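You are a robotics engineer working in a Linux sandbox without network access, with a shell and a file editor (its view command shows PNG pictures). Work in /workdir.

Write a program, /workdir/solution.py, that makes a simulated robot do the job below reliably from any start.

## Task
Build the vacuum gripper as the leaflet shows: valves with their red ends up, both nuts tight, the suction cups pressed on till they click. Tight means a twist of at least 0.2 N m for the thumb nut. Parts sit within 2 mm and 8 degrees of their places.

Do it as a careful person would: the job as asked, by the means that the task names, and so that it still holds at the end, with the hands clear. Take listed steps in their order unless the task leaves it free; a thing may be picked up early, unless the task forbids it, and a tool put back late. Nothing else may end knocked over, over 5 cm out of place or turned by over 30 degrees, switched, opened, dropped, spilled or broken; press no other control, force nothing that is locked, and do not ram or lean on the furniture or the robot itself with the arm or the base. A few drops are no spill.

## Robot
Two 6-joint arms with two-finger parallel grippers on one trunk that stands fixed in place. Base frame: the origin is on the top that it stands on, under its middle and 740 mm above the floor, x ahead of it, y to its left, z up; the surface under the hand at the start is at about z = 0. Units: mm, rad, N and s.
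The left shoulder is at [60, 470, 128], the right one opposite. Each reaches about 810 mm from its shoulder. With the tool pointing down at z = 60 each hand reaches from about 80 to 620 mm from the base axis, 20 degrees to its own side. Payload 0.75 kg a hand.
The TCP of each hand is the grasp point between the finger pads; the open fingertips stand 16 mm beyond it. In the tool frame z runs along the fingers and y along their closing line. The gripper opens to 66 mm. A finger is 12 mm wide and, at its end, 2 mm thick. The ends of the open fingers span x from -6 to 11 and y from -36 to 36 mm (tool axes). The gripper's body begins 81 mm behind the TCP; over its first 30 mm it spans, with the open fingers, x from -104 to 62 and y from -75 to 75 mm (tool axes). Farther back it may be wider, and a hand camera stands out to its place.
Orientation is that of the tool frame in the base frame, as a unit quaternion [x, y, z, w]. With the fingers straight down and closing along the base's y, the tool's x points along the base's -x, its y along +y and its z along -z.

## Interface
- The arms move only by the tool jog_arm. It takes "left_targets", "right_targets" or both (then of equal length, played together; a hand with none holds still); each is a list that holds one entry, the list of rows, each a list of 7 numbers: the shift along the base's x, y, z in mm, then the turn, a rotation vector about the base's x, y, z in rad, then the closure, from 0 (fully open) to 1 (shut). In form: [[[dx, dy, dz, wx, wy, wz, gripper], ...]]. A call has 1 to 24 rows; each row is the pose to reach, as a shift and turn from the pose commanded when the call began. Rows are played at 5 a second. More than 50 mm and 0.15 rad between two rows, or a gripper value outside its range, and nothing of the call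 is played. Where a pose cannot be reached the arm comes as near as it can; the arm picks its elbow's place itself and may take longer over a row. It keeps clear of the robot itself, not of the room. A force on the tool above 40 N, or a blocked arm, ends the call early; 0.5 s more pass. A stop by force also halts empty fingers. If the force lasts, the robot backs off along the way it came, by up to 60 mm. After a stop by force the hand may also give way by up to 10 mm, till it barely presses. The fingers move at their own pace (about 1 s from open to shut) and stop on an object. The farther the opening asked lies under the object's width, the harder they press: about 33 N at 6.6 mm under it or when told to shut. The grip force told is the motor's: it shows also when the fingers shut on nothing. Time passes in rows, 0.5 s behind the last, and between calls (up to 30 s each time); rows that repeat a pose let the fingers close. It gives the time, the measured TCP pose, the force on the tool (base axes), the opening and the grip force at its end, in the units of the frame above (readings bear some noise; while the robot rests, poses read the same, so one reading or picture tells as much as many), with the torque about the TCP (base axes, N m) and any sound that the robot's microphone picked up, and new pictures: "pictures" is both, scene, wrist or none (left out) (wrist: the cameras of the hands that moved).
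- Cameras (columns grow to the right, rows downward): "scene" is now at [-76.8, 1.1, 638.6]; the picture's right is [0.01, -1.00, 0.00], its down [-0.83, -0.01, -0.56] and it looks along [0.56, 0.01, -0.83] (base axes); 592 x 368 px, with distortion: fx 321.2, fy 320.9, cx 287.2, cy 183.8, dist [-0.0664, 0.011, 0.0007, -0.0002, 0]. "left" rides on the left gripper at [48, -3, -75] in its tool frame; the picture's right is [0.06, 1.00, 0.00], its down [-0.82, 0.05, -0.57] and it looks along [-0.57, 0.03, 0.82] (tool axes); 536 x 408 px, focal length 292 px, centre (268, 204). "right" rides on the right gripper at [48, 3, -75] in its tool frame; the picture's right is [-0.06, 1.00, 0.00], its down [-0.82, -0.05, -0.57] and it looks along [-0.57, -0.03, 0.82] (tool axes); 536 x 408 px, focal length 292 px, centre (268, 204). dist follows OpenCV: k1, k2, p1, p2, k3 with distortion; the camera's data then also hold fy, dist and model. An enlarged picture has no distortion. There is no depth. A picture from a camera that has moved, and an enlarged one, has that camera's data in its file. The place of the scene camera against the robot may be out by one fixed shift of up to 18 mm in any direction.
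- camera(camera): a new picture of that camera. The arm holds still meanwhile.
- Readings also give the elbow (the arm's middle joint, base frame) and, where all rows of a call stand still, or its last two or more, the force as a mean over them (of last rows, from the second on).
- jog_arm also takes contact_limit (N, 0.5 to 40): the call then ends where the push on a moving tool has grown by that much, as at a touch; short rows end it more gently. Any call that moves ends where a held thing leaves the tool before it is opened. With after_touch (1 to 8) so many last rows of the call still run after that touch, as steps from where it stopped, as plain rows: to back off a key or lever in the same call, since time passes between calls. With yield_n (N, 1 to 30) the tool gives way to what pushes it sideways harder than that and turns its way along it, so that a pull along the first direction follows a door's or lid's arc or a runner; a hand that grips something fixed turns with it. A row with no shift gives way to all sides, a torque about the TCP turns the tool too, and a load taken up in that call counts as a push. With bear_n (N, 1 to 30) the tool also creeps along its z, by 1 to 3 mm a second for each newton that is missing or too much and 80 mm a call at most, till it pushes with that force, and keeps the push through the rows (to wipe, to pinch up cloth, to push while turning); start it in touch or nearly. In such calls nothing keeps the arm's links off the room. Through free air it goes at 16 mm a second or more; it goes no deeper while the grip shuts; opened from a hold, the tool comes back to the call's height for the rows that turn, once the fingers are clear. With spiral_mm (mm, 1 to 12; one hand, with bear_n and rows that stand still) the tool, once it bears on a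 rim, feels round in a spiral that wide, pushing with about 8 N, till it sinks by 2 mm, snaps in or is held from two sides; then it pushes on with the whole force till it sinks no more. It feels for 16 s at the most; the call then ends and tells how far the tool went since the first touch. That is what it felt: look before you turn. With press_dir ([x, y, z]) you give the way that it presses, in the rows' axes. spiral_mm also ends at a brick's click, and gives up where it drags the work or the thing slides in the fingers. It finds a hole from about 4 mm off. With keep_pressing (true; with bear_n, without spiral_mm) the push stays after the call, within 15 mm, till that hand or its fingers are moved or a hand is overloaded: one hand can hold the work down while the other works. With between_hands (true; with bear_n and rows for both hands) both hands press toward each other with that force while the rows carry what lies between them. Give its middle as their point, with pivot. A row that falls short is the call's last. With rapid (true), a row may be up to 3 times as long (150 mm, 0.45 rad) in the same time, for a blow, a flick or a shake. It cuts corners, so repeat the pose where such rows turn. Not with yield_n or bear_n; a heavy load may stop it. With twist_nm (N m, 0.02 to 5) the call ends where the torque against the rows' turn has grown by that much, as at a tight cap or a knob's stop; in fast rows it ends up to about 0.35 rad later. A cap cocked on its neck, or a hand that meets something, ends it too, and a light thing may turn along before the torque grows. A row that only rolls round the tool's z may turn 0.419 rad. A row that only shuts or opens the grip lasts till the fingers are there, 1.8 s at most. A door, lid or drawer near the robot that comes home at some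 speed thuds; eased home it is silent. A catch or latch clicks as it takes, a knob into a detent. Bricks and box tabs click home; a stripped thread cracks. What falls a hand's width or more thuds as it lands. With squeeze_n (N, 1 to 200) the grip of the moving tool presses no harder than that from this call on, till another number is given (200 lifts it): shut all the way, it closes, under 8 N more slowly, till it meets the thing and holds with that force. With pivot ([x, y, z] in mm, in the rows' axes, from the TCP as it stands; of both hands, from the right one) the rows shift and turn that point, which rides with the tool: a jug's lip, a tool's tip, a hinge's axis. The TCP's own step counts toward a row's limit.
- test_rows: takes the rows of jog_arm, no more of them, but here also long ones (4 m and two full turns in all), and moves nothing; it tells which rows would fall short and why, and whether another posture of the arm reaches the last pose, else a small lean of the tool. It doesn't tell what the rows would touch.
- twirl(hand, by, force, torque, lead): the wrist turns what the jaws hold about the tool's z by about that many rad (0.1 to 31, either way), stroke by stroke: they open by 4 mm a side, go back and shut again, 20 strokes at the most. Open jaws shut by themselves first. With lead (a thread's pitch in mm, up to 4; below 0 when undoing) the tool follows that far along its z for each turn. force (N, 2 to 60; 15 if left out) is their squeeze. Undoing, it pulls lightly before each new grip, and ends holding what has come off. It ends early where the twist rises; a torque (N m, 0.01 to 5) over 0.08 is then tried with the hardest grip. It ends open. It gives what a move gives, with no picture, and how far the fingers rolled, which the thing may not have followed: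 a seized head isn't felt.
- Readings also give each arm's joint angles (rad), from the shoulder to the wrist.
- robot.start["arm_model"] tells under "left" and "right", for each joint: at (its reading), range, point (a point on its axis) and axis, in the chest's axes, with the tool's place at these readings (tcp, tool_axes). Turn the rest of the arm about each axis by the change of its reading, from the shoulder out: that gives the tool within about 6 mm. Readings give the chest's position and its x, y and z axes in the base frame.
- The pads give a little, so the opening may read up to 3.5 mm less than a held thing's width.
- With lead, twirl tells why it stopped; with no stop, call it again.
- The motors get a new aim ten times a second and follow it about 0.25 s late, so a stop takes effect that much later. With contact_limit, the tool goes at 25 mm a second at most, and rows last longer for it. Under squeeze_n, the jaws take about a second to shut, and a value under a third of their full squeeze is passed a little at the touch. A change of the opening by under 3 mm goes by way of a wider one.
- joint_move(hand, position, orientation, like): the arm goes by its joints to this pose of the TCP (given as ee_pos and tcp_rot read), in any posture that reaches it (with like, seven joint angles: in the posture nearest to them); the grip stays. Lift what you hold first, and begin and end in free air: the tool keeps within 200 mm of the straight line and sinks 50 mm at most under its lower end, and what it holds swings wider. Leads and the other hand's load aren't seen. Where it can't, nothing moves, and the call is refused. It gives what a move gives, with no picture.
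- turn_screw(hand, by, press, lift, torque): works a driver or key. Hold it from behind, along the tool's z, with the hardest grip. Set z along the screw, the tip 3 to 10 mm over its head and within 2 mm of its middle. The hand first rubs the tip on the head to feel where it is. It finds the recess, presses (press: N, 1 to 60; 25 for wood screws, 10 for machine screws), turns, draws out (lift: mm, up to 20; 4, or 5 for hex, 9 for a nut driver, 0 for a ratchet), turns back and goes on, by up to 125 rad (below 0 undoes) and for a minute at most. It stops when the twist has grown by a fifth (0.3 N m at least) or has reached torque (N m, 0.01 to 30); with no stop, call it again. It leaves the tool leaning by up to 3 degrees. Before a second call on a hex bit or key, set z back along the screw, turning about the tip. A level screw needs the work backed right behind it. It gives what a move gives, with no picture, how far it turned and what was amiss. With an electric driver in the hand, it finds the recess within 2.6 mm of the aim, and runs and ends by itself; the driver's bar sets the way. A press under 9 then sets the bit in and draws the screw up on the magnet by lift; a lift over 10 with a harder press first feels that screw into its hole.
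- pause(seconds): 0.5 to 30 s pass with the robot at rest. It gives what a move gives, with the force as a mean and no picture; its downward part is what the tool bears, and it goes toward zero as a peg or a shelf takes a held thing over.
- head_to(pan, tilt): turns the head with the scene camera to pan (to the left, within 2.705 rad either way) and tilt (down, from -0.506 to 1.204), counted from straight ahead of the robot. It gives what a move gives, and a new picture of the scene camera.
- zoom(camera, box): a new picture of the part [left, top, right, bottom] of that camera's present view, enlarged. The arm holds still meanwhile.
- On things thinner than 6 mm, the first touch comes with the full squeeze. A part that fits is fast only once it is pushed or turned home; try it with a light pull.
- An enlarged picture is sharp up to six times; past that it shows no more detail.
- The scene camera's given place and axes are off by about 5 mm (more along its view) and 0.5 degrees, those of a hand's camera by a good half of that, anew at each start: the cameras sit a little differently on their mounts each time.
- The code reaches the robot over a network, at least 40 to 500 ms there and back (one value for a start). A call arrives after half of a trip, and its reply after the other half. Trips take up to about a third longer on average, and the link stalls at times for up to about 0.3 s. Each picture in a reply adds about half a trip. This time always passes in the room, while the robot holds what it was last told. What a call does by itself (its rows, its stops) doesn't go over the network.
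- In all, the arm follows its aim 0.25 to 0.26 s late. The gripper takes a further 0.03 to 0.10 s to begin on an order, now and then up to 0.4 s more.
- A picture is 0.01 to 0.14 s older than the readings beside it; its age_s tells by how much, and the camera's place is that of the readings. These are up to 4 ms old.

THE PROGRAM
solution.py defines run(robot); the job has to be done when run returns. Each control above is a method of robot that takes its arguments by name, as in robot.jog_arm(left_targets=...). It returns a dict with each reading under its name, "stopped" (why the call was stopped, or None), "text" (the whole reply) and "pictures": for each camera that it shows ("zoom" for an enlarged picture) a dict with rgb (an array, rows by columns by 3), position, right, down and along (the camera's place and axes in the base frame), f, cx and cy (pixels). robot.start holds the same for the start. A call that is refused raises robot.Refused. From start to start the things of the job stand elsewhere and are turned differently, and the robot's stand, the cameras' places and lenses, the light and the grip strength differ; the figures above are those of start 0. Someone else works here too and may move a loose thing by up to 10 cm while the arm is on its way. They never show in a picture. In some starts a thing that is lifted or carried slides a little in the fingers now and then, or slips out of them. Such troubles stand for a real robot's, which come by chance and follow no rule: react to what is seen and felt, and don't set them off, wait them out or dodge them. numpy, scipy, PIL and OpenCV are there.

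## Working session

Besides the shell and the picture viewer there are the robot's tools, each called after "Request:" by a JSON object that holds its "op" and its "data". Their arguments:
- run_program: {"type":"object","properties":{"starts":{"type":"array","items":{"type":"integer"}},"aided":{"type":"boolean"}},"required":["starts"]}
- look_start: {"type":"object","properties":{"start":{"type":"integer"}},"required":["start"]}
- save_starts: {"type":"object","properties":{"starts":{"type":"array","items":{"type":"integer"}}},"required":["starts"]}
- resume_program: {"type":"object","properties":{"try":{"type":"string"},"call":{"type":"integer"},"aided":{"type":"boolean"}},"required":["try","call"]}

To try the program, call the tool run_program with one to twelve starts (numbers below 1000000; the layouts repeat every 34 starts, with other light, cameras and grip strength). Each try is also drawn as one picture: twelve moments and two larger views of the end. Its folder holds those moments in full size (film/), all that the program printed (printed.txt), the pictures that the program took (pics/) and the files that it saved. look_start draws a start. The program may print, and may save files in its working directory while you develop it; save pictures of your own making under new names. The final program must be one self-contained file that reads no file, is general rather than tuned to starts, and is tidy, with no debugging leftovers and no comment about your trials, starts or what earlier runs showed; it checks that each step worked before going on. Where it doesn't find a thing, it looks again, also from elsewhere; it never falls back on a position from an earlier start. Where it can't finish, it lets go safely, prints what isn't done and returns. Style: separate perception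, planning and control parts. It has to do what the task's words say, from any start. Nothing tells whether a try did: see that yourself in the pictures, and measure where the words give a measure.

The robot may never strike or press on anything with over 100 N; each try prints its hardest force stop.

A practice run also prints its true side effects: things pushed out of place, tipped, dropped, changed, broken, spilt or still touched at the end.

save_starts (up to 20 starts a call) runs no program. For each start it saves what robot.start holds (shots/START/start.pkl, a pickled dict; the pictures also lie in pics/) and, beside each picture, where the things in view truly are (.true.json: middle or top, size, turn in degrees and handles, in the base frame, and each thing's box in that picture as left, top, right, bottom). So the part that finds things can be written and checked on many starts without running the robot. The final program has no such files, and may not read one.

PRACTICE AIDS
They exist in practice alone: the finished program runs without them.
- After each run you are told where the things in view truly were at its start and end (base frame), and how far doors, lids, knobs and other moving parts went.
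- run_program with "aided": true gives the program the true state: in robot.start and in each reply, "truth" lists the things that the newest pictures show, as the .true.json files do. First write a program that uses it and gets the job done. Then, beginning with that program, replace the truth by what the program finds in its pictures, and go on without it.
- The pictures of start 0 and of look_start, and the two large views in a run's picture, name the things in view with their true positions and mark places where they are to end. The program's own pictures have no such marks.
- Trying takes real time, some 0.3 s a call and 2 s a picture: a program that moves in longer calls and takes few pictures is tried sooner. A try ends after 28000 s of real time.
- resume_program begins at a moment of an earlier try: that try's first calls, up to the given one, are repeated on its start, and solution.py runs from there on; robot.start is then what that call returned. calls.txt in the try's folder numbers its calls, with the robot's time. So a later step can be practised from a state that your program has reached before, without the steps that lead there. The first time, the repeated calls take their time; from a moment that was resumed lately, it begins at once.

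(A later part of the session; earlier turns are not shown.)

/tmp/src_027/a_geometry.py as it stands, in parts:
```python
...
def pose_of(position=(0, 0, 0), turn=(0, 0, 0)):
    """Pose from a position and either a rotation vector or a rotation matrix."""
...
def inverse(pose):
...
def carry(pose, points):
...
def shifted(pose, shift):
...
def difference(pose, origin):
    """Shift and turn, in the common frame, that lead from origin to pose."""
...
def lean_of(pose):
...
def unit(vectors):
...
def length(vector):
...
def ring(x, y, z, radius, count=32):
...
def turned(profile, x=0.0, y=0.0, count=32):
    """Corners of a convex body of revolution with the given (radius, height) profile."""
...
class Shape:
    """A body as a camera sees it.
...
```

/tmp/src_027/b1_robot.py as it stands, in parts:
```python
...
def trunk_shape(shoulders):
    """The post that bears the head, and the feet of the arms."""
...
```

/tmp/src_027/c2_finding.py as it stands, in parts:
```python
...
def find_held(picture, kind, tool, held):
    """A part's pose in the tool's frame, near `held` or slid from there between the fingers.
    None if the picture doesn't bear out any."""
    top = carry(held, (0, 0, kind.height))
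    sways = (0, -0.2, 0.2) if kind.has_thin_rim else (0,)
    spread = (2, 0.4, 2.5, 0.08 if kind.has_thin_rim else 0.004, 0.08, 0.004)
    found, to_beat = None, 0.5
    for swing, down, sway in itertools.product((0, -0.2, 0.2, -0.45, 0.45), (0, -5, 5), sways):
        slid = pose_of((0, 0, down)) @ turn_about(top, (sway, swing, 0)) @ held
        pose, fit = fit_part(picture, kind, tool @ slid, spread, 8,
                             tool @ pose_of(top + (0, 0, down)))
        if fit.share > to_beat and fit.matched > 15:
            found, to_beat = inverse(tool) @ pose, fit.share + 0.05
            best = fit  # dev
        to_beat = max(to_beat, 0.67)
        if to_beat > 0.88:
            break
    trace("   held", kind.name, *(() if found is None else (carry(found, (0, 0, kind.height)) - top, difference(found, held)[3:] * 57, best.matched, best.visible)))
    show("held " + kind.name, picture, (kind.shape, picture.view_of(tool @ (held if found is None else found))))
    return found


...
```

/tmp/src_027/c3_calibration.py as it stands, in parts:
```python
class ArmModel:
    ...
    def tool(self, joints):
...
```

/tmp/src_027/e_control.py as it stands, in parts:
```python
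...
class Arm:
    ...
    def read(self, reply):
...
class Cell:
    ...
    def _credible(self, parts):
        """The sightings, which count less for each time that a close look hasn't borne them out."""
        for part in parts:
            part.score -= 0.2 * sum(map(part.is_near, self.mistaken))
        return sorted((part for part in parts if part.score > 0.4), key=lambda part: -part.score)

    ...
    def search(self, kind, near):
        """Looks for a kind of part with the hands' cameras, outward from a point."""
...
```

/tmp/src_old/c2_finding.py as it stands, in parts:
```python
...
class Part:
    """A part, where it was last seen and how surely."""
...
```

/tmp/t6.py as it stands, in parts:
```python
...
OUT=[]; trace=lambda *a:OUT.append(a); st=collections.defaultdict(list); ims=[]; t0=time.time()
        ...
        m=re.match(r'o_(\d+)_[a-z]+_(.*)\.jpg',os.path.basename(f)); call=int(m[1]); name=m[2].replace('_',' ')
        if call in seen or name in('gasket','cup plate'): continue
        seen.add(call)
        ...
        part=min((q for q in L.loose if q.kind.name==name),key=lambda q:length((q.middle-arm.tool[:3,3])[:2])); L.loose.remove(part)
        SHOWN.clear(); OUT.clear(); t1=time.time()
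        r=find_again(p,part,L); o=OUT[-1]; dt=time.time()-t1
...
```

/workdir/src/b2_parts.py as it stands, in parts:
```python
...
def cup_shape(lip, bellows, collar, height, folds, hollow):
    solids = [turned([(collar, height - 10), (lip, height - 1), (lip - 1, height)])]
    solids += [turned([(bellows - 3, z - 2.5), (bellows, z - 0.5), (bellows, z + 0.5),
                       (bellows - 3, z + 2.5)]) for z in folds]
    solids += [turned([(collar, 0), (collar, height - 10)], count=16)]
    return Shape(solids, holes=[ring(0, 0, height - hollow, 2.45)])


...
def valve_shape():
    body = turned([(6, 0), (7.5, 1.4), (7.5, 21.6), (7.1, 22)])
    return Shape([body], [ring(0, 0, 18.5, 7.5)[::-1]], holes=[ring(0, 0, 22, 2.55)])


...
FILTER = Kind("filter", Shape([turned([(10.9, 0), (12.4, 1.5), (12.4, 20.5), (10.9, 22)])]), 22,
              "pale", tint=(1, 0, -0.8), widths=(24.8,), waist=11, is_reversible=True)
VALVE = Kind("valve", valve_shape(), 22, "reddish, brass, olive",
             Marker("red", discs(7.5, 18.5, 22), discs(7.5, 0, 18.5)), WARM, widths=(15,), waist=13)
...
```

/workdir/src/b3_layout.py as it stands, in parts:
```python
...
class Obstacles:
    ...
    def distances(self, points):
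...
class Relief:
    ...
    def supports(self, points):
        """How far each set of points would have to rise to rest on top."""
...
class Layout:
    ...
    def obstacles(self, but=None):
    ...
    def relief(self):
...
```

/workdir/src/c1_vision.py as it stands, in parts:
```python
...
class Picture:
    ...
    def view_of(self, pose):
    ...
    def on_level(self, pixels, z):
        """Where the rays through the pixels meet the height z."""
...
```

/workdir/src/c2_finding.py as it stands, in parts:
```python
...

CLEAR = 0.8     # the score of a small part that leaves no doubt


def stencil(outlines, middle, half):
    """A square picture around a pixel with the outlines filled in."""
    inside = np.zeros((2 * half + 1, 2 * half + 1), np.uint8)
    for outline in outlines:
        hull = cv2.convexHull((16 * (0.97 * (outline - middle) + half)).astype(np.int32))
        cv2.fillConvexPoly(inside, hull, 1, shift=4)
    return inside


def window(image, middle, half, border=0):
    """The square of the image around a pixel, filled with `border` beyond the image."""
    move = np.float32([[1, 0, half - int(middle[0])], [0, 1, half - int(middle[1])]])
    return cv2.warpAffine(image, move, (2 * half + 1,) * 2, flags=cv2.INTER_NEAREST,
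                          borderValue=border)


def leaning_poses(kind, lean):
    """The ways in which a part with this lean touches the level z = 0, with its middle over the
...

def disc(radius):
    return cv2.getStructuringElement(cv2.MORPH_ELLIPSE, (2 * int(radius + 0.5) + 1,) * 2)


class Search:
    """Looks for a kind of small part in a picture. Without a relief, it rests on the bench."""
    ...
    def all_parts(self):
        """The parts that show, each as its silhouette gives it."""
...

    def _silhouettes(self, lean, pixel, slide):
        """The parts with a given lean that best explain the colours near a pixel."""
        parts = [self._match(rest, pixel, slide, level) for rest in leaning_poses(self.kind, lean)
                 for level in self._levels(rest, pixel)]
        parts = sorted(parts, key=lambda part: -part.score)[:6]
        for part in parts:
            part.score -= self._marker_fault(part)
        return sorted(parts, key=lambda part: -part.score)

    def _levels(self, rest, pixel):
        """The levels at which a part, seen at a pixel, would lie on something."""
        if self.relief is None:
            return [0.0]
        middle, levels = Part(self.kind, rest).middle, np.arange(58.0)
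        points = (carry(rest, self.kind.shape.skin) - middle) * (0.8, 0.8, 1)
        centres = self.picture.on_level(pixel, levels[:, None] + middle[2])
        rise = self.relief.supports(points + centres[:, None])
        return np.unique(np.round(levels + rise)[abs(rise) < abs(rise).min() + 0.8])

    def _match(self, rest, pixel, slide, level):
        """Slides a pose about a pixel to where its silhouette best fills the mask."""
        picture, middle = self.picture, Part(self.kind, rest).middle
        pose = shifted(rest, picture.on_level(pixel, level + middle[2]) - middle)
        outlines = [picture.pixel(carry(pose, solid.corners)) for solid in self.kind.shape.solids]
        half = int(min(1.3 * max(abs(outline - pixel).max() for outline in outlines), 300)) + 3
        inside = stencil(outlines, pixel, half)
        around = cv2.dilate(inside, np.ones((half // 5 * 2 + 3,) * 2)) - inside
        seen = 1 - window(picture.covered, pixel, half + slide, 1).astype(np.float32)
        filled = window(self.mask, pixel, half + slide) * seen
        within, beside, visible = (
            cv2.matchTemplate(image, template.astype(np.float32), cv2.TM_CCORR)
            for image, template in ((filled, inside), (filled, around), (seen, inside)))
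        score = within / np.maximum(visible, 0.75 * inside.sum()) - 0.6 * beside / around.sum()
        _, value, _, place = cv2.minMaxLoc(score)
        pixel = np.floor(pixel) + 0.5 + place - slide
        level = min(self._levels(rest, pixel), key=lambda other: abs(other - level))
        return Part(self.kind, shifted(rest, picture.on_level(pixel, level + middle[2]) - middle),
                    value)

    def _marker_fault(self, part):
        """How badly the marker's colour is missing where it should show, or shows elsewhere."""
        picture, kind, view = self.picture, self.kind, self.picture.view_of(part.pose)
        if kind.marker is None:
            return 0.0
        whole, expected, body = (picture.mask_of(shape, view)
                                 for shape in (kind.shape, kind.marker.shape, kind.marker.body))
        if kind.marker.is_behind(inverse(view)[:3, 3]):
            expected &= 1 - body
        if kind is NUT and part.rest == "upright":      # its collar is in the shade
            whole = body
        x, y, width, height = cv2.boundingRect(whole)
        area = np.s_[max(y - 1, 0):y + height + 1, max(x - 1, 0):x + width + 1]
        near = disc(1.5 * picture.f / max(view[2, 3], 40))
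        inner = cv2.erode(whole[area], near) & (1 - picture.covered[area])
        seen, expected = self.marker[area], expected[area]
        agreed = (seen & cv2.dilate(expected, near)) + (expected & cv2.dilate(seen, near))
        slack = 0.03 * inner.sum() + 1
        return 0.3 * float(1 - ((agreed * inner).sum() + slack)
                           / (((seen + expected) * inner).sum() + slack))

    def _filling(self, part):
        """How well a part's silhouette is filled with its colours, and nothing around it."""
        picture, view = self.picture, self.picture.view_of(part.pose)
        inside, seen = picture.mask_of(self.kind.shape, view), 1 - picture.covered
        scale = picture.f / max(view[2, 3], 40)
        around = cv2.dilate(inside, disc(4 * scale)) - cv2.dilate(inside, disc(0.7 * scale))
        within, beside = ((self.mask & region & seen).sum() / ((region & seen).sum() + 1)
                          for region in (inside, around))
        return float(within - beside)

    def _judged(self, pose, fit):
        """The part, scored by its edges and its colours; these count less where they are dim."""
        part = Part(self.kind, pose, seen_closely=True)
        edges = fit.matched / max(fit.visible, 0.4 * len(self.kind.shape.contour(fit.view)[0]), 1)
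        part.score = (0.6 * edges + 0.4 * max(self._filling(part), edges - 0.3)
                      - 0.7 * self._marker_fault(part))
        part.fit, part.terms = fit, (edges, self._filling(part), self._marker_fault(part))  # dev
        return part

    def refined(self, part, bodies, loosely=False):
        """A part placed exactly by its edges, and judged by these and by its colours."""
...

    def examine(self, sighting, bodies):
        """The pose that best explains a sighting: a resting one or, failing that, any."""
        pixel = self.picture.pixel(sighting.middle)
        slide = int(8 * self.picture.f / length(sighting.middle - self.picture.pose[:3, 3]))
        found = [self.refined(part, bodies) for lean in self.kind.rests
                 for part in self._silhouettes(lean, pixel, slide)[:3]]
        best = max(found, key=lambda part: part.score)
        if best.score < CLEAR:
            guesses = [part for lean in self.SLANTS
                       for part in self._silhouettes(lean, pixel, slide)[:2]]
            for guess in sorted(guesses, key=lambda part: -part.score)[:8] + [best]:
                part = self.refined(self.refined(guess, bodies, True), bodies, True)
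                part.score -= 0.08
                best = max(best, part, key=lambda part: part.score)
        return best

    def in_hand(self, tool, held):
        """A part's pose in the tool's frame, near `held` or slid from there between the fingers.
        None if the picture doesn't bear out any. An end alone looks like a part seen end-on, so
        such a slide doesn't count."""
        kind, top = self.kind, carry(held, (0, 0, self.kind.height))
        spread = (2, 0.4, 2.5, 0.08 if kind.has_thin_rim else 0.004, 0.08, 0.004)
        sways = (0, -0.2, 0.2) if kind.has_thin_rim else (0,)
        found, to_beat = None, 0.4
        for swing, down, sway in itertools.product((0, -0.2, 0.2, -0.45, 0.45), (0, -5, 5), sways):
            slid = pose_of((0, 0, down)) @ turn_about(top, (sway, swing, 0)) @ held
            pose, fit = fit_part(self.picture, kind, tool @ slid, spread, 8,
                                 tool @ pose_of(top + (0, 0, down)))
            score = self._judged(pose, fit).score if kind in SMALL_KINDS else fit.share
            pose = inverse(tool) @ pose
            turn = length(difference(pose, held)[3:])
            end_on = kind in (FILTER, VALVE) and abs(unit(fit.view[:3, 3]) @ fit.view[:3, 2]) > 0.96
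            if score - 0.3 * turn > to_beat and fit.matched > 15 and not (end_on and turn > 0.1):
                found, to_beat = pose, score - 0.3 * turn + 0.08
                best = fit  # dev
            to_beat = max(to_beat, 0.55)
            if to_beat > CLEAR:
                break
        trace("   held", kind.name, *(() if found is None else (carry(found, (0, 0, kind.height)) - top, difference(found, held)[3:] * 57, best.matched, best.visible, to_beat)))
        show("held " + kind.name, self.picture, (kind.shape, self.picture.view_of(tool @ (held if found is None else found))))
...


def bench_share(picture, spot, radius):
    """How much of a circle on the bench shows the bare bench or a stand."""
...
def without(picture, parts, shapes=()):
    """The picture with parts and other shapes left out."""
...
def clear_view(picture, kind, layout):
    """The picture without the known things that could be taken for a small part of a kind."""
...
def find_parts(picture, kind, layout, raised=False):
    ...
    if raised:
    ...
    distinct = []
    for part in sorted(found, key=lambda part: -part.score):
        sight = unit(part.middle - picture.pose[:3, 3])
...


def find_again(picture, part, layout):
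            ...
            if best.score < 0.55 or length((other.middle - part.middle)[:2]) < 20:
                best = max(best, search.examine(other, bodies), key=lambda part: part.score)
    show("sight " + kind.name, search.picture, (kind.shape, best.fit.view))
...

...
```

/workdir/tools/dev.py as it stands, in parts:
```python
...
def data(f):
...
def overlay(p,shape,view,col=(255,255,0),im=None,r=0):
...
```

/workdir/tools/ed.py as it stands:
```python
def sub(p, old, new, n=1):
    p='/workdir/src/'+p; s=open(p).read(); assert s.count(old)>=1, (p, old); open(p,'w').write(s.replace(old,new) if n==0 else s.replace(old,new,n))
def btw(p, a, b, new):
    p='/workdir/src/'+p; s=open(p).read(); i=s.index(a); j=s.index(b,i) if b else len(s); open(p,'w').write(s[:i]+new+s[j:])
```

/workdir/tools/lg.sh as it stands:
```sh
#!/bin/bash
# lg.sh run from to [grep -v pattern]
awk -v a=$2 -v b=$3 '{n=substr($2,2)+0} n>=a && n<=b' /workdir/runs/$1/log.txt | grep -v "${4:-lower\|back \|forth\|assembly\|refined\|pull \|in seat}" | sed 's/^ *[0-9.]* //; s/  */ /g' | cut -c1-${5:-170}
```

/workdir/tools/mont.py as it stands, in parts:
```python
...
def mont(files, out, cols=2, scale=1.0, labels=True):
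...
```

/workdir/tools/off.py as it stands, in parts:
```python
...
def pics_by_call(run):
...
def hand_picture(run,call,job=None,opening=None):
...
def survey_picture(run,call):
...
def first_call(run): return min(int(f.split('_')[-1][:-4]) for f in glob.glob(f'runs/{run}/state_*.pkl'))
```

```bash
cd /workdir
cat > /tmp/e1.py <<'E'
exec(open('/workdir/tools/ed.py').read())
sub('b2_parts.py','''    solids += [turned([(collar, 0), (collar, height - 10)], count=16)]
    return Shape(solids, holes=[ring(0, 0, height - hollow, 2.45)])''','''    return Shape(solids, bulk=[turned([(collar, 0), (collar, folds[0] - 2.5)], count=16)],
                 holes=[ring(0, 0, height - hollow, 2.45)])''')
sub('b2_parts.py','''    return Shape([body], [ring(0, 0, 18.5, 7.5)[::-1]], holes=[ring(0, 0, 22, 2.55)])''','''    return Shape([body], holes=[ring(0, 0, 22, 2.55)])''')
btw('c2_finding.py','def stencil(','def window(','')
btw('c2_finding.py','    def _match(','        around = cv2.dilate(inside, np.ones','''    def _stencil(self, pose, pixel):
        """Where a part shows its colours, as a square picture around a pixel, and half its side."""
        shape, eye = self.kind.shape, self.picture.pose[:3, 3]
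        solids = sorted(shape.solids, key=lambda solid: -length(carry(pose, solid.middle) - eye))
        outlines = [self.picture.pixel(carry(pose, solid.corners)) - pixel for solid in solids]
        half = int(min(1.3 * max(abs(outline).max() for outline in outlines), 300)) + 3
        inside = np.zeros((2 * half + 1,) * 2, np.uint8)
        for solid, outline in zip(solids, outlines):
            hull = cv2.convexHull((16 * (0.97 * outline + half)).astype(np.int32))
            cv2.fillConvexPoly(inside, hull, int(solid in shape.outlined), shift=4)
        return inside, half

    def _match(self, rest, pixel, slide, level):
        """Slides a pose about a pixel to where its silhouette best fills the mask."""
        picture, middle = self.picture, Part(self.kind, rest).middle
        pose = shifted(rest, picture.on_level(pixel, level + middle[2]) - middle)
        inside, half = self._stencil(pose, pixel)
''')
btw('c2_finding.py','    def _filling(','    def _judged(','''    def _filling(self, part):
        """How well a part's silhouette is filled with its colours, and nothing around it."""
        pixel = np.floor(self.picture.pixel(part.middle)) + 0.5
        inside, half = self._stencil(part.pose, pixel)
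        around = cv2.dilate(inside, disc(half / 5 + 1)) - cv2.dilate(inside, disc(half / 20))
        seen, filled = 1 - window(self.picture.covered, pixel, half, 1), window(self.mask, pixel, half)
        within, beside = ((filled & region & seen).sum() / ((region & seen).sum() + 1)
                          for region in (inside, around))
        return float(within - beside)

''')
sub('c2_finding.py','''    def examine(self, sighting, bodies):
        """The pose that best explains a sighting: a resting one or, failing that, any."""''','''    def examine(self, sighting, bodies, may_lean):
        """The pose that best explains a sighting: a resting one or, failing that, a slanted one."""''')
sub('c2_finding.py','''        if best.score < CLEAR:
            guesses''','''        if best.score < CLEAR and may_lean:
            guesses''')
sub('c2_finding.py','''                part.score -= 0.08
                best = max(best, part, key=lambda part: part.score)
        return best
''','''                part.score -= 0.08 + 0.15 * self._is_end_on(part.pose)
                best = max(best, part, key=lambda part: part.score)
        return best

    def _is_end_on(self, pose):
        """Whether a plain cylinder is seen along its axis. An end alone looks just like that."""
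        view = self.picture.view_of(pose)
        return self.kind in (FILTER, VALVE) and abs(unit(view[:3, 3]) @ view[:3, 2]) > 0.96
''')
sub('c2_finding.py','''        None if the picture doesn't bear out any. An end alone looks like a part seen end-on, so
        such a slide doesn't count."""''','''        None if the picture doesn't bear out any."""''')
btw('c2_finding.py','''            pose = inverse(tool) @ pose
            turn''','''                best = fit  # dev''','''            turn = length(difference(pose, tool @ held)[3:])
            if score - 0.3 * turn > to_beat and fit.matched > 15 and not (
                    turn > 0.1 and self._is_end_on(pose)):
                found, to_beat = inverse(tool) @ pose, score - 0.3 * turn + 0.08
''')
sub('c2_finding.py','''                best = max(best, search.examine(other, bodies), key=lambda part: part.score)''','''                room = layout.obstacles().distances(other.middle[None])[0]
                best = max(best, search.examine(other, bodies, room < 0.8 * kind.height),
                           key=lambda part: part.score)''')
E
python /tmp/e1.py && cat tools/dev.py | head -30; python /tmp/t6.py 'runs/027_start1[1289]' v/a.png | cut -c1-200 | tail -70
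```

```text
import sys,json,pickle,glob,time; sys.path.insert(0,'tools')
exec(''.join(open(f).read() for f in sorted(glob.glob('src/*.py'))))
trace=lambda *a:0; show=lambda *a:0
from PIL import Image
from mont import mont
np.set_printoptions(precision=2,suppress=True,linewidth=200)
def data(f):
    d=json.load(open(f.replace('.png','.json'))); d['rgb']=np.array(Image.open(f).convert('RGB')); return d
def load(f): return Picture(data(f))
def overlay(p,shape,view,col=(255,255,0),im=None,r=0):
    im=p.rgb.copy() if im is None else im
    _,px,n=projected_contour(p,shape,view)
    for (u,v),ok in zip(px,p.shows(px)):
        if ok: cv2.circle(im,(int(u),int(v)),r,col,-1)
    return im
def true_pose(t):
    y=np.radians(t['yaw']); P=upright(*t['centre'][:2],t['foot_top_z'][0],y)
    return P@pose_of((0,-10,0)) if t['name']=='gripper housing' else P
0 start11 65 ejector prior [632. 291.  11.] 0 -> [-1. 11.  1.] lean 0 133 147 [0.9  0.98 0.  ] 0.94 1.4s
1 start11 69 ejector prior [629. 301.  16.] 90 -> [ 1.  1. -4.] lean 0 153 166 [0.92 0.99 0.  ] 0.95 1.4s
2 start11 71 ejector prior [631. 293.  11.] 0 -> [-1.  9.  1.] lean 0 129 137 [0.94 0.98 0.  ] 0.96 1.3s
3 start11 75 ejector prior [632. 293.  11.] 0 -> [-1.  9.  1.] lean 0 143 151 [0.95 1.   0.  ] 0.97 1.3s
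4 start11 112 ejector prior [373. 246.  11.] 0 -> [ 7. -1. -3.] lean 91 133 143 [0.93 0.93 0.  ] 0.93 1.2s
5 start11 114 ejector prior [379. 245.  12.] 176 -> [-1.  1. -1.] lean 176 108 141 [0.77 0.88 0.  ] 0.81 0.0s
6 start11 116 ejector prior [379. 246.  16.] 90 -> [ 3. -2. -8.] lean 91 95 96 [0.99 0.78 0.  ] 0.91 1.9s
7 start11 168 ejector prior [373. 246.  11.] 0 -> [ 8. -1. -3.] lean 91 135 143 [0.94 0.92 0.  ] 0.93 1.2s
8 start11 170 ejector prior [379. 245.  12.] 176 -> [-1.  0. -2.] lean 176 106 141 [0.75 0.88 0.  ] 0.8 0.0s
9 start11 172 ejector prior [379. 246.  16.] 90 -> [ 2. -2. -7.] lean 90 91 92 [0.99 0.84 0.  ] 0.93 1.9s
10 start11 224 ejector prior [373. 246.  11.] 0 -> [ 8. -1. -3.] lean 91 135 143 [0.94 0.93 0.  ] 0.94 1.2s
11 start11 226 ejector prior [379. 245.  12.] 176 -> [-2.  1. -2.] lean 176 107 141 [0.76 0.87 0.  ] 0.8 0.0s
12 start11 228 ejector prior [379. 246.  16.] 90 -> [ 3. -2. -8.] lean 91 93 94 [0.99 0.69 0.  ] 0.87 1.9s
13 start12 163 valve prior [333. -64.  13.] 90 -> [-6.  3.  4.] lean 49 57 57 [1. 1. 0.] 0.92 1.0s
14 start12 222 valve prior [333. -64.  13.] 90 -> [-6.  3.  4.] lean 49 57 57 [1. 1. 0.] 0.92 0.8s
15 start12 229 valve prior [333. -64.  13.] 90 -> [-6.  3.  3.] lean 47 48 48 [1. 1. 0.] 0.92 0.8s
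16 start12 236 valve prior [333. -64.  13.] 90 -> [-6.  3.  4.] lean 49 53 53 [1. 1. 0.] 0.92 0.8s
17 start12 243 valve prior [333. -64.  13.] 90 -> [-6.  3.  3.] lean 46 48 48 [1. 1. 0.] 0.92 0.8s
18 start12 250 valve prior [333. -64.  13.] 90 -> [-6.  3.  3.] lean 48 48 48 [1. 1. 0.] 0.92 0.8s
19 start12 257 valve prior [333. -64.  13.] 90 -> [-7.  1.  6.] lean 90 73 87 [0.84 0.98 0.12] 0.81 0.3s
20 start12 264 valve prior [333. -64.  13.] 90 -> [-6.  3.  3.] lean 48 50 50 [1. 1. 0.] 0.92 0.8s
21 start18 52 ejector prior [233. -27.  11.] 0 -> [-15.   1.  28.] lean 0 179 193 [0.93 1.   0.  ] 0.96 1.2s
22 start18 59 ejector prior [233. -27.  11.] 0 -> [-14.   1.  28.] lean 0 180 193 [0.93 1.   0.  ] 0.96 1.2s
23 start18 66 ejector prior [233. -27.  11.] 0 -> [-15.   2.  27.] lean 1 181 193 [0.94 1.   0.  ] 0.96 1.2s
24 start18 73 ejector prior [233. -27.  11.] 0 -> [-14.   1.  28.] lean 0 182 193 [0.94 1.   0.  ] 0.97 1.2s
25 start18 80 ejector prior [233. -27.  11.] 0 -> [-15.   2.  26.] lean 1 182 193 [0.94 1.   0.  ] 0.97 1.5s
26 start18 87 ejector prior [233. -27.  11.] 0 -> [-15.   1.  29.] lean 0 177 193 [0.92 1.   0.  ] 0.95 1.3s
27 start18 94 ejector prior [233. -27.  11.] 0 -> [-15.   1.  28.] lean 0 179 193 [0.93 1.   0.  ] 0.96 1.3s
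28 start19 35 ejector prior [529. 349.  11.] 0 -> [39. 19. -1.] lean 0 116 145 [0.8  0.97 0.  ] 0.87 0.8s
29 start19 37 ejector prior [568. 370.  10.] 0 -> [29. 17. -0.] lean 0 170 193 [0.88 0.99 0.  ] 0.92 0.8s
30 start19 153 valve prior [326. 106.  24.] 90 -> [ 3. -1. -3.] lean 90 52 71 [0.73 0.98 0.  ] 0.83 0.0s
31 start19 178 valve prior [326. 106.  24.] 90 -> [ 2. -1. -3.] lean 90 56 71 [0.79 0.98 0.  ] 0.87 0.0s
32 start19 185 valve prior [326. 106.  24.] 90 -> [ 2. -1. -2.] lean 90 49 71 [0.69 0.98 0.  ] 0.8 0.0s
33 start19 187 valve prior [328. 105.  20.] 91 -> [ 0.  1. -0.] lean 91 72 73 [0.99 0.97 0.  ] 0.98 0.0s
34 start19 201 valve prior [140. 175.   8.] 90 -> [ 1.  1. -1.] lean 90 84 88 [0.95 0.96 0.  ] 0.96 0.0s
35 start19 205 valve prior [140. 176.   6.] 91 -> [-1.  1. -0.] lean 90 83 102 [0.81 0.97 0.  ] 0.88 0.0s
36 start19 234 valve prior [140.  75.  11.] 0 -> [-6. -5. -1.] lean 0 79 102 [0.77 0.89 0.  ] 0.82 0.4s
37 start19 387 thumb nut prior [322. 163.  52.] 90 -> [2. 1. 1.] lean 90 111 121 [0.92 0.73 0.  ] 0.84 0.0s
38 start19 389 thumb nut prior [324. 163.  53.] 90 -> [-0. -0.  1.] lean 90 109 120 [0.91 0.78 0.01] 0.85 0.0s
39 start19 405 thumb nut prior [140. 200.  14.] 90 -> [ 1. -0.  0.] lean 90 116 119 [0.97 0.92 0.01] 0.95 0.0s
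40 start19 409 thumb nut prior [140. 200.  14.] 90 -> [-1. -2. -0.] lean 90 85 85 [1.   0.79 0.  ] 0.91 0.0s
ejector 8 min [ 0.96  0.94  0.98  0.    0.01 -3.04] med [0.97 0.95 0.99 0.   0.01 0.58] max [1.   1.   1.   0.   0.92 1.12]
filter 2 min [ 0.86  0.88  0.83  0.    0.01 -0.23] med [0.93 0.93 0.91 0.   0.01 0.22] max [0.99 0.99 1.   0.   0.01 0.68]
valve 14 min [ 0.76  0.66  0.87  0.    0.01 -1.65] med [ 0.79  0.72  0.9   0.    0.27 -1.1 ] max [ 0.9   0.86  0.95  0.    0.46 -0.65]
thumb nut 3 min [0.99 1.   0.96 0.   0.01 0.1 ] med [0.99 1.   0.97 0.   0.01 0.14] max [0.99 1.   0.98 0.   0.01 0.21]
large cup 6 min [0.99 0.98 1.   0.   0.02 0.27] med [0.99 0.99 1.   0.   0.02 1.71] max [1.   1.   1.   0.   0.02 1.9 ]
small cup 2 min [1.   1.   0.99 0.   0.02 1.29] med [1.   1.   0.99 0.   0.02 1.51] max [1.   1.   0.99 0.   0.02 1.74]
38.87033295631409
```

```bash
cd /workdir && python - <<'E'
exec(open('/workdir/tools/ed.py').read())
sub('c2_finding.py','CLEAR = 0.8 ','CLEAR = 0.85')
s=open('/tmp/t6.py').read()
s=s.replace("        SHOWN.clear(); OUT.clear()","        key=(name,tuple((part.middle/4).round()),round(lean_of(part.pose),1),tuple((p.pose[:3,3]/8).round()))\n        if key in seen: continue\n        seen.add(key)\n        SHOWN.clear(); OUT.clear()")
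s=s.replace("if call in seen or name in('gasket','cup plate'): continue","if call in seen or name in('gasket','cup plate') or (only!='odd' and only not in name): continue")
open('/workdir/tools/sight.py','w').write(s)
E
python tools/sight.py 'runs/027_start1[07]' v/a.png cup | cut -c1-200 | tail -50
```

```text
13 start10 614 small cup prior [307. -13.  16.] 180 -> [-12.  12.   5.] lean 107 115 151 [0.76 0.96 0.  ] 0.76 1.2s
14 start10 617 small cup prior [295.  -2.  12.] 76 -> [ 2.  1. 10.] lean 107 137 140 [0.98 0.99 0.  ] 0.9 1.4s
15 start10 637 small cup prior [295.  -1.  12.] 76 -> [ 2.  1. 11.] lean 107 134 141 [0.95 0.98 0.  ] 0.88 1.3s
16 start10 649 small cup prior [297.   1.  12.] 76 -> [ 2. -3.  8.] lean 108 116 122 [0.95 0.92 0.  ] 0.86 1.6s
17 start17 533 large cup prior [ 370. -102.   16.] 74 -> [12. -3.  2.] lean 180 110 116 [0.95 0.97 0.  ] 0.96 0.4s
18 start17 536 large cup prior [ 383. -105.   18.] 180 -> [-1.  1.  1.] lean 180 63 68 [0.93 0.94 0.  ] 0.93 0.0s
19 start17 540 large cup prior [ 375. -101.   16.] 74 -> [29. -7.  4.] lean 180 29 41 [0.57 0.6  0.  ] 0.58 0.8s
20 start17 544 large cup prior [ 398. -106.   16.] 74 -> [-17.  36.   1.] lean 74 21 147 [0.14 0.68 0.  ] 0.36 1.0s
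21 start17 547 large cup prior [385. -73.  18.] 0 -> [2. 0. 0.] lean 0 6 156 [ 0.04 -0.03  0.  ] 0.01 0.0s
22 start17 557 large cup prior [ 383. -105.   18.] 180 -> [-0.  1.  2.] lean 180 61 64 [0.95 0.93 0.  ] 0.94 0.0s
23 start17 588 large cup prior [ 383. -105.   18.] 180 -> [-0.  1.  2.] lean 180 72 75 [0.96 0.95 0.  ] 0.96 0.0s
24 start17 591 large cup prior [378. -98.  16.] 74 -> [ 5. -6.  4.] lean 179 102 111 [0.92 0.95 0.  ] 0.93 0.4s
25 start17 597 large cup prior [ 380. -100.   16.] 74 -> [-22. -17.   4.] lean 180 33 56 [0.59 0.41 0.  ] 0.52 2.4s
26 start17 599 large cup prior [ 362. -112.   16.] 74 -> [19.  7.  2.] lean 179 110 127 [0.87 0.88 0.  ] 0.87 0.5s
27 start17 613 large cup prior [377. -96.  16.] 74 -> [ 6. -9.  4.] lean 179 101 112 [0.9  0.95 0.  ] 0.92 0.4s
28 start17 616 large cup prior [ 382. -105.   20.] 179 -> [ 0.  1. -0.] lean 179 83 87 [0.95 0.96 0.  ] 0.96 0.0s
29 start17 619 large cup prior [376. -94.  16.] 74 -> [-23. -26.   0.] lean 74 30 123 [0.24 0.71 0.  ] 0.43 2.5s
30 start17 622 large cup prior [ 362. -112.   16.] 74 -> [19.  7.  2.] lean 179 114 125 [0.91 0.87 0.  ] 0.89 0.5s
31 start17 630 large cup prior [ 370. -102.   16.] 74 -> [12. -3.  2.] lean 179 108 116 [0.93 0.98 0.  ] 0.95 0.4s
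32 start17 633 large cup prior [ 383. -105.   18.] 180 -> [-0.  1.  2.] lean 180 68 72 [0.94 0.94 0.  ] 0.94 0.0s
33 start17 636 large cup prior [ 379. -100.   16.] 74 -> [ 4. -5.  4.] lean 179 101 113 [0.89 0.95 0.  ] 0.92 0.5s
34 start17 642 large cup prior [380. -99.  16.] 74 -> [-21. -18.   3.] lean 180 32 63 [0.51 0.38 0.  ] 0.46 2.3s
35 start17 645 large cup prior [ 363. -114.   16.] 74 -> [20.  7.  1.] lean 179 103 116 [0.89 0.94 0.  ] 0.91 0.4s
36 start17 648 large cup prior [ 383. -106.   18.] 180 -> [-0.  2.  2.] lean 180 60 65 [0.92 0.93 0.  ] 0.93 0.0s
37 start17 661 large cup prior [377. -98.  16.] 74 -> [ 5. -7.  4.] lean 179 100 112 [0.89 0.95 0.  ] 0.92 0.5s
38 start17 668 large cup prior [ 375. -100.   16.] 74 -> [31. -6.  3.] lean 180 32 50 [0.62 0.53 0.  ] 0.58 1.2s
39 start17 708 large cup prior [ 406. -105.   16.] 74 -> [-20.  27.   5.] lean 180 34 69 [0.49 0.23 0.  ] 0.39 1.1s
40 start17 711 large cup prior [387. -73.  18.] 0 -> [-0. -1. -0.] lean 0 5 140 [ 0.04 -0.04  0.  ] 0.01 0.0s
41 start17 718 large cup prior [ 370. -102.   16.] 74 -> [12. -3.  2.] lean 180 108 115 [0.94 0.98 0.  ] 0.95 0.5s
42 start17 725 large cup prior [ 375. -102.   16.] 74 -> [ 7. -5.  3.] lean 180 123 127 [0.97 0.98 0.  ] 0.97 0.6s
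43 start17 728 large cup prior [ 398. -100.   16.] 74 -> [-15.  -8.   2.] lean 180 102 114 [0.89 0.93 0.  ] 0.91 0.4s
44 start17 731 large cup prior [ 383. -106.   18.] 180 -> [-0.  2.  2.] lean 180 61 65 [0.94 0.93 0.  ] 0.94 0.0s
45 start17 744 large cup prior [377. -95.  16.] 74 -> [-17. -22.   4.] lean 180 34 52 [0.65 0.47 0.  ] 0.58 2.8s
46 start17 747 large cup prior [ 364. -117.   16.] 74 -> [-4. 24.  0.] lean 76 32 133 [0.24 0.71 0.  ] 0.43 1.0s
47 start17 749 large cup prior [368. -95.  16.] 74 -> [24. 12.  2.] lean 0 37 156 [0.24 0.64 0.  ] 0.4 0.6s
48 start17 752 large cup prior [387. -93.  16.] 74 -> [-32.   6.   1.] lean 74 21 148 [0.14 0.66 0.  ] 0.35 0.9s
49 start17 756 large cup prior [371. -94.  16.] 74 -> [ 10. -14.   1.] lean 180 78 86 [0.91 0.95 0.  ] 0.92 0.5s
50 start17 760 large cup prior [ 382. -106.   18.] 180 -> [0. 3. 2.] lean 180 74 77 [0.96 0.95 0.  ] 0.96 0.0s
51 start17 769 large cup prior [379. -98.  16.] 74 -> [-20. -19.   4.] lean 180 32 56 [0.57 0.43 0.  ] 0.51 2.2s
52 start17 771 large cup prior [ 363. -116.   16.] 74 -> [21.  9.  2.] lean 179 101 111 [0.91 0.95 0.  ] 0.93 0.4s
53 start17 774 large cup prior [ 383. -106.   18.] 180 -> [-1.  3.  2.] lean 180 80 85 [0.94 0.96 0.  ] 0.95 0.0s
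54 start17 777 large cup prior [376. -94.  16.] 74 -> [-18. -21.   4.] lean 180 31 54 [0.57 0.42 0.  ] 0.51 2.4s
55 start17 812 large cup prior [ 364. -117.   16.] 74 -> [-7. 38.  1.] lean 74 15 150 [0.1  0.64 0.  ] 0.31 0.9s
56 start17 820 large cup prior [ 382. -107.   18.] 180 -> [1. 3. 2.] lean 180 66 72 [0.92 0.94 0.  ] 0.93 0.0s
57 start17 832 large cup prior [394. -80.  18.] 0 -> [0. 1. 0.] lean 0 2 148 [ 0.01 -0.03  0.  ] -0.0 0.0s
58 start17 839 large cup prior [ 369. -102.   16.] 74 -> [13. -3.  2.] lean 180 109 114 [0.96 0.98 0.  ] 0.97 0.4s
59 start17 849 large cup prior [ 369. -102.   16.] 74 -> [13. -3.  2.] lean 180 107 115 [0.93 0.98 0.  ] 0.95 0.4s
large cup 8 min [ 0.96  0.94  1.    0.    0.02 -0.15] med [0.98 0.96 1.   0.   0.02 0.74] max [0.99 0.99 1.   0.   0.03 1.71]
small cup 2 min [0.94 0.9  1.   0.   0.02 1.03] med [0.94 0.91 1.   0.   0.02 1.17] max [0.95 0.92 1.   0.   0.02 1.32]
58.022862911224365
```

View /workdir/v/a.png

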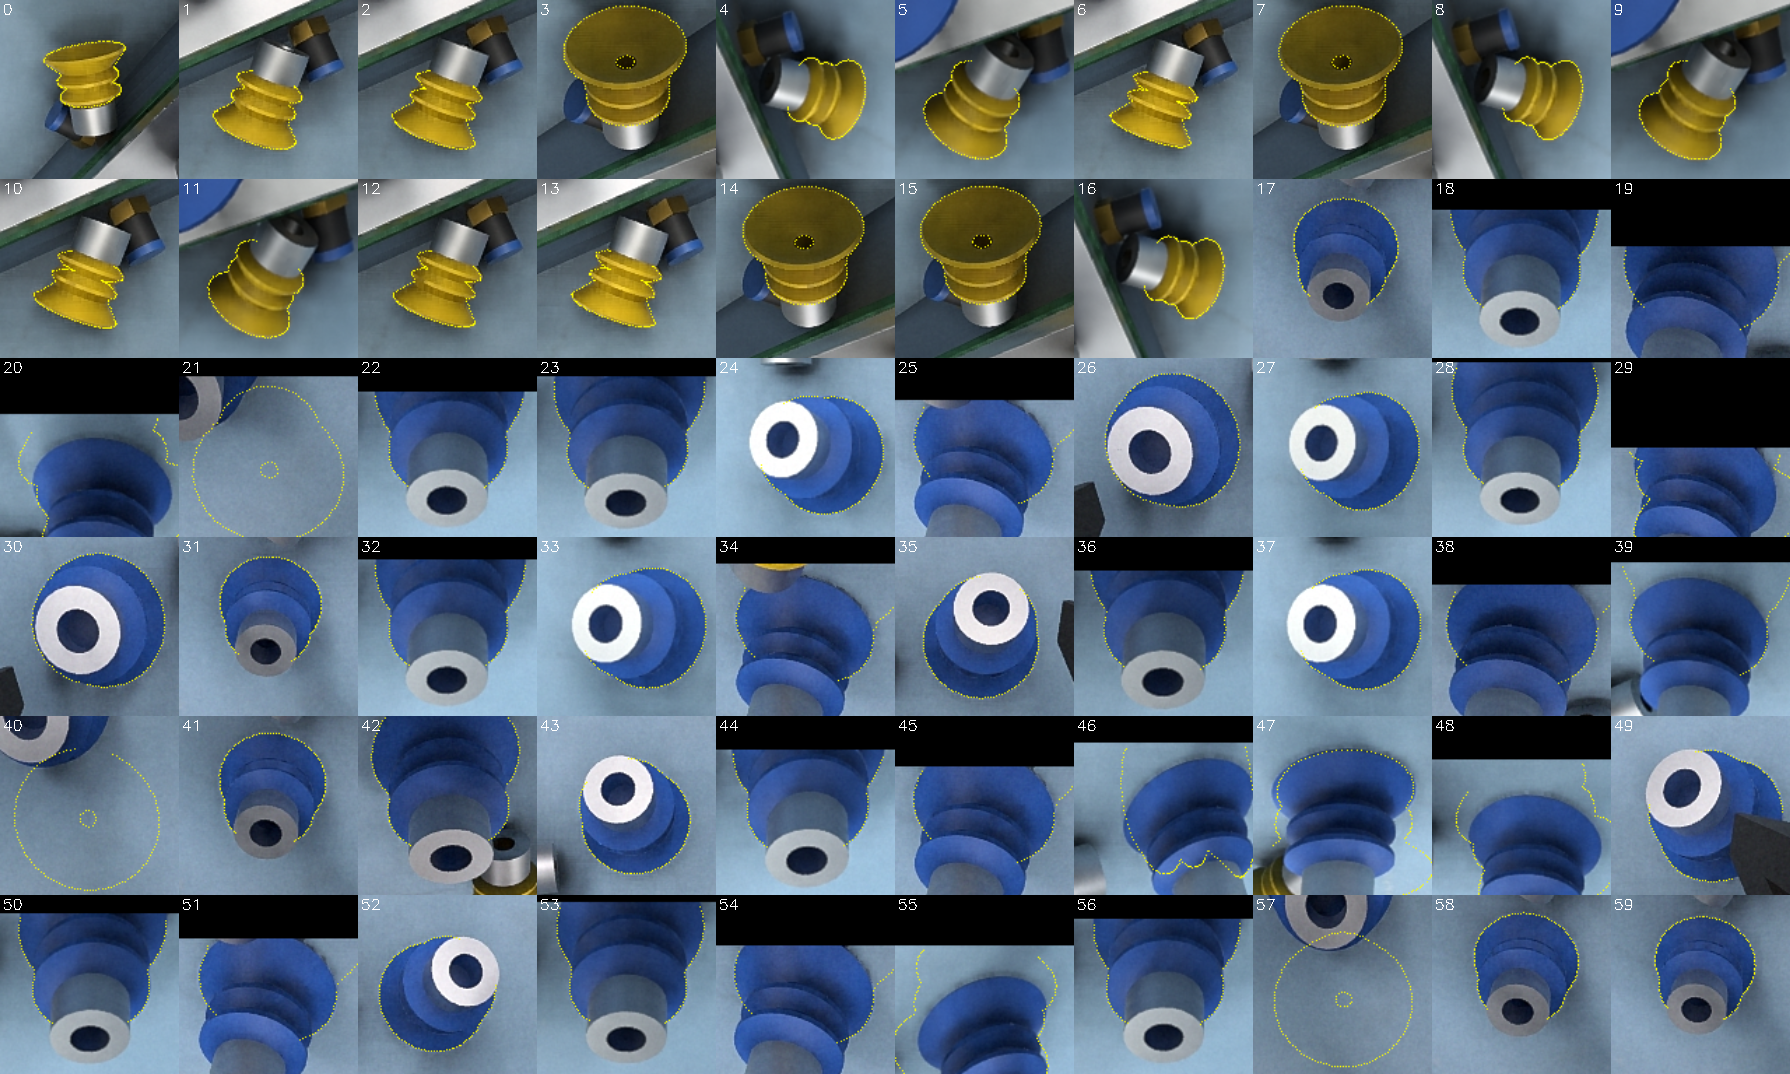

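```bash
cd /workdir && cat > /tmp/t7.py <<'E'
exec(open('/workdir/tools/off.py').read())
run='027_start17'; ims=[]
for call in (597,744,752):
    job,arm,p=hand_picture(run,call,opening=66); L=job.layout
    L.trunk=trunk_shape([a.kinematics.shoulder for a in job.cell.arms.values()])
    part=min((q for q in L.loose if q.kind.name=='large cup'),key=lambda q:length((q.middle-arm.tool[:3,3])[:2])); L.loose.remove(part)
    cv=clear_view(p,part.kind,L); s=Search(cv,part.kind)
    im=p.rgb.copy(); im[cv.covered>0]//=3; im[s.mask>0,0]=160
    for q in Search(without(cv,L.large_parts),part.kind).all_parts():
        print(call,q.middle.round(),round(57*lean_of(q.pose)),round(q.score,2),bench_share(p,q.middle,32)); overlay(p,q.kind.shape,p.view_of(q.pose),im=im)
    overlay(p,part.kind.shape,p.view_of(pose_of((383,-105,36),(np.pi,0,0))),(0,255,0),im=im)
    ims.append(im)
mont(ims,'v/a.png',3,1.0)
E
python /tmp/t7.py
```

```text
597 [ 352. -122.   16.] 74 0.79 0.75
744 [ 353. -122.   16.] 74 0.81 0.71875
752 [359. -81.  16.] 74 0.7 0.78125
```

View /workdir/v/a.png

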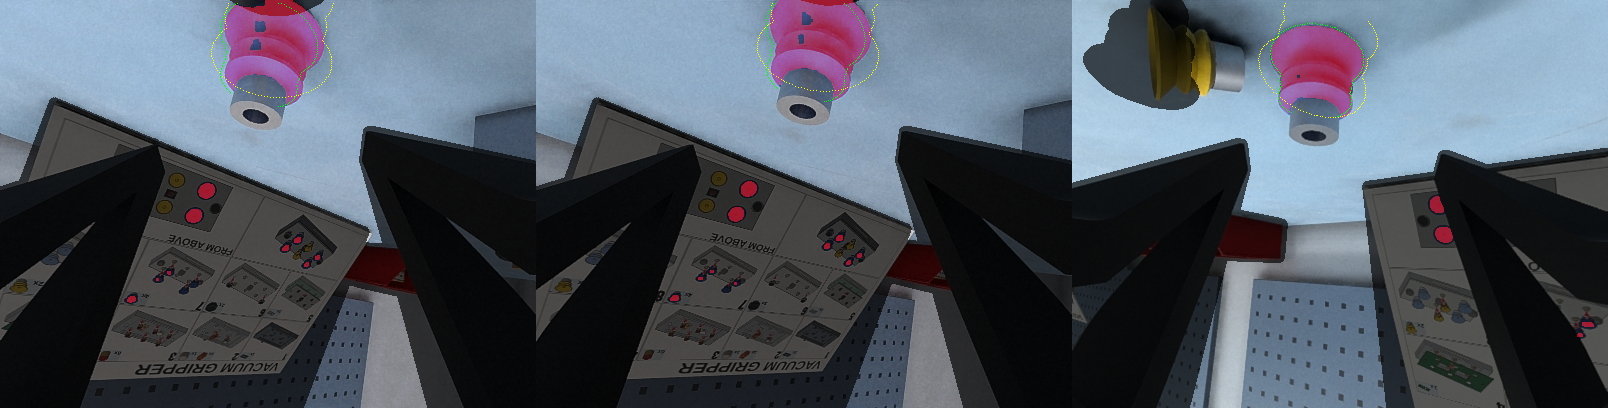

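```bash
cd /workdir && cat > /tmp/e1.py <<'E'
exec(open('/workdir/tools/ed.py').read())
btw('c2_finding.py','    def _silhouettes(','    def _stencil(','''    def _silhouettes(self, lean, pixel, slide):
        """The parts with a given lean that best explain the colours near a pixel."""
        parts = [self._match(self._placed(rest, pixel, level), slide)
                 for rest in leaning_poses(self.kind, lean) for level in self._levels(rest, pixel)]
        parts = [self._match(part.pose, slide // 3) for part in best_first(parts)[:6]]
        for part in parts:
            part.score -= self._marker_fault(part)
        return best_first(parts)

    def _placed(self, pose, pixel, level):
        """The pose, shifted to show its middle at a pixel and to rest on a level."""
        part = Part(self.kind, pose)
        return shifted(pose, self.picture.on_level(pixel, level + part.middle[2] - part.foot)
                       - part.middle)

    def _levels(self, pose, pixel):
        """The levels at which a part, turned like the pose and seen at a pixel, would rest."""
        if self.relief is None:
            return [0.0]
        part, levels = Part(self.kind, pose), np.arange(58.0)
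        points = (carry(pose, self.kind.shape.skin) - part.middle) * (0.8, 0.8, 1)
        centres = self.picture.on_level(pixel, levels[:, None] + part.middle[2] - part.foot)
        rise = self.relief.supports(points + centres[:, None])
        return np.unique(np.round(levels + rise)[abs(rise) < abs(rise).min() + 0.8])

''')
btw('c2_finding.py','    def _match(','        around = cv2.dilate(inside, np.ones','''    def _match(self, pose, slide):
        """Slides a pose by some pixels to where its silhouette best fills the mask."""
        picture, part = self.picture, Part(self.kind, pose)
        pixel = picture.pixel(part.middle)
        inside, half = self._stencil(pose, pixel)
''')
btw('c2_finding.py','        level = min(self._levels(rest, pixel)','    def _marker_fault','''        level = min(self._levels(pose, pixel), key=lambda level: abs(level - part.foot))
        return Part(self.kind, self._placed(pose, pixel, level), value)

''')
sub('c2_finding.py','def disc(radius):','''def best_first(parts):
    return sorted(parts, key=lambda part: -part.score)


def disc(radius):''')
sub('c2_finding.py','''                best = max(best, part, key=lambda part: part.score)
        return best

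    def _silhouettes''','''                best = best_first((best, part))[0]
        return best

    def _silhouettes''')
btw('c2_finding.py','''        found = [self.refined(part, bodies) for lean''','''    def _is_end_on''','''        found = best_first(self.refined(part, bodies) for lean in self.kind.rests
                           for part in self._silhouettes(lean, pixel, slide)[:3])[:1]
        if found[0].score < CLEAR and may_lean:
            guesses = best_first(part for lean in self.SLANTS
                                 for part in self._silhouettes(lean, pixel, slide)[:2])
            for guess in guesses[:8] + found[:1]:
                part = self.refined(self.refined(guess, bodies, True), bodies, True)
                part.score -= 0.08 + 0.15 * self._is_end_on(part.pose)
                found.append(part)
        return best_first(found)[0]

''')
sub('c2_finding.py','for part in sorted(found, key=lambda part: -part.score):','for part in best_first(found):')
sub('c2_finding.py','''                best = max(best, search.examine(other, bodies, room < 0.8 * kind.height),
                           key=lambda part: part.score)''','''                best = best_first((best, search.examine(other, bodies, room < 0.8 * kind.height)))[0]''')
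sub('e_control.py','return sorted((part for part in parts if part.score > 0.4), key=lambda part: -part.score)','return best_first(part for part in parts if part.score > 0.4)')
E
python /tmp/e1.py; python tools/sight.py 'runs/027_start17' v/a.png cup | awk '$(NF-1)<0.85' | cut -c1-200 | tail -30
```

```text
4 start17 547 large cup prior [385. -73.  18.] 0 -> [2. 0. 0.] lean 0 6 156 [ 0.04 -0.03  0.  ] 0.01 0.0s
23 start17 711 large cup prior [387. -73.  18.] 0 -> [-0. -1. -0.] lean 0 5 140 [ 0.04 -0.04  0.  ] 0.01 0.0s
40 start17 832 large cup prior [394. -80.  18.] 0 -> [0. 1. 0.] lean 0 2 148 [ 0.01 -0.03  0.  ] -0.0 0.0s
large cup 4 min [0.97 0.95 1.   0.   0.02 0.12] med [0.98 0.96 1.   0.   0.02 0.34] max [0.98 0.97 1.   0.   0.03 1.52]
```

```bash
cd /workdir && cat > /tmp/t8.py <<'E'
exec(open('/workdir/tools/off.py').read())
run='027_start11'
job,p=survey_picture(run,first_call(run)); L=job.layout
im=p.rgb.copy()
for sh in L.furniture:
    c=sh.corners; print(c.min(0).round(),c.max(0).round())
sh=L.furniture[0]; print(sh.corners.round())
h=cv2.convexHull(p.pixel(sh.corners).astype(np.int32)); cv2.polylines(im,[h],True,(255,0,0),1)
P=pics_by_call(run); ims=[im[:450,100:1100]]
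for c in (65,71,112): ims.append(data(P[c])['rgb'])
top=cv2.resize(ims[0],None,fx=1.608,fy=1.608)[:, :1608]
cv2.imwrite('v/a.png',np.vstack([top,np.hstack(ims[1:])])[...,::-1])
print(im.shape)
E
python /tmp/t8.py; grep -i "leaflet\|ejector" runs/027_start11/printed.txt | head; tools/lg.sh 027_start11 30 80 | head -40; ls shots | head -30
```

```text
[ 507. -160.   -3.] [601. 265. 290.]
[ 722. -702.    0.] [799. 799. 800.]
[551. 429.   0.] [724. 610.  75.]
[ 542. -553.    0.] [ 711. -443.   75.]
[[ 507. -158.    0.]
 [ 517. -158.   -3.]
 [ 524.  265.   -3.]
 [ 515.  265.    0.]
 [ 584. -159.  290.]
 [ 594. -160.  287.]
 [ 601.  263.  287.]
 [ 592.  263.  290.]]
(701, 1135, 3)
Setback: the ejector has slipped out of the left hand
Setback: the ejector isn't where it was seen
Setback: the ejector is nowhere to be seen
Setback: the ejector isn't where it was seen
Setback: the ejector is nowhere to be seen
Setback: the ejector isn't where it was seen
Setback: the ejector is nowhere to be seen
Not done: ejector, filter, valve, valve, valve, valve, valve, valve, gasket, cup plate, thumb nut, thumb nut, large cup, large cup, large cup, large cup, small cup, small cup
#33 scene [ 0.15 -0.12 -0.61 -0.06 0.52 -0.12] 735 790
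#33 stand [75.62 94.89] [ 231.02 -176.62 0.04] 45 255
#33 survey gas98 cup96 lar94 lar92 lar91 lar90 sma92 sma67 thu85 thu68 fil95 val82 val79 val79 val76 val76 val76 1 4
#61 FETCH ejector left tilt 24 18 7.0 upright [629. 301. 11.] seat [38. 0.]
#63 seen [ 2.63 -9.26 0. 0. 0. 0. ] upright 0.46
#63 FETCH ejector left tilt 32 18 7.0 upright [632. 291. 11.] seat [38. 0.]
#65 seen [-2.48 10.6 0.83 0.1 0.04 6.31] upright 0.84
#65 FETCH ejector left tilt 24 18 7.0 upright [629. 302. 12.] seat [38. 0.]
#67 seen [ 3.28 -11.35 15.17 -84.42 -30.19 -2.61] lying 0.38
#67 FETCH ejector left tilt 47 18 7.0 lying [629. 301. 16.] seat [38. 0.]
#69 seen [ -1.3 1.84 -16. 85.86 25.43 -2.34] upright 0.28
#69 FETCH ejector left tilt 32 18 7.0 upright [631. 293. 11.] seat [38. 0.]
#71 seen [-1.94 9.06 0.91 0.09 0.03 6.48] upright 0.93
#71 FETCH ejector left tilt 24 18 7.0 upright [629. 302. 12.] seat [38. 0.]
#73 seen [ 2.28 -8.79 -0.91 -0.09 -0.03 -6.48] upright 0.37
#73 FETCH ejector left tilt 32 18 7.0 upright [632. 293. 11.] seat [38. 0.]
#75 seen [-2.43 8.61 1.1 0.1 0.04 6.36] upright 0.93
#75 FETCH ejector left tilt 24 18 7.0 upright [629. 301. 12.] seat [38. 0.]
#77 seen [ 0.03 -0.1 0.42 0. -0.04 0.05] upright 0.92
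0
1
10
11
12
13
14
15
16
17
18
19
2
3
4
5
6
7
8
9
```

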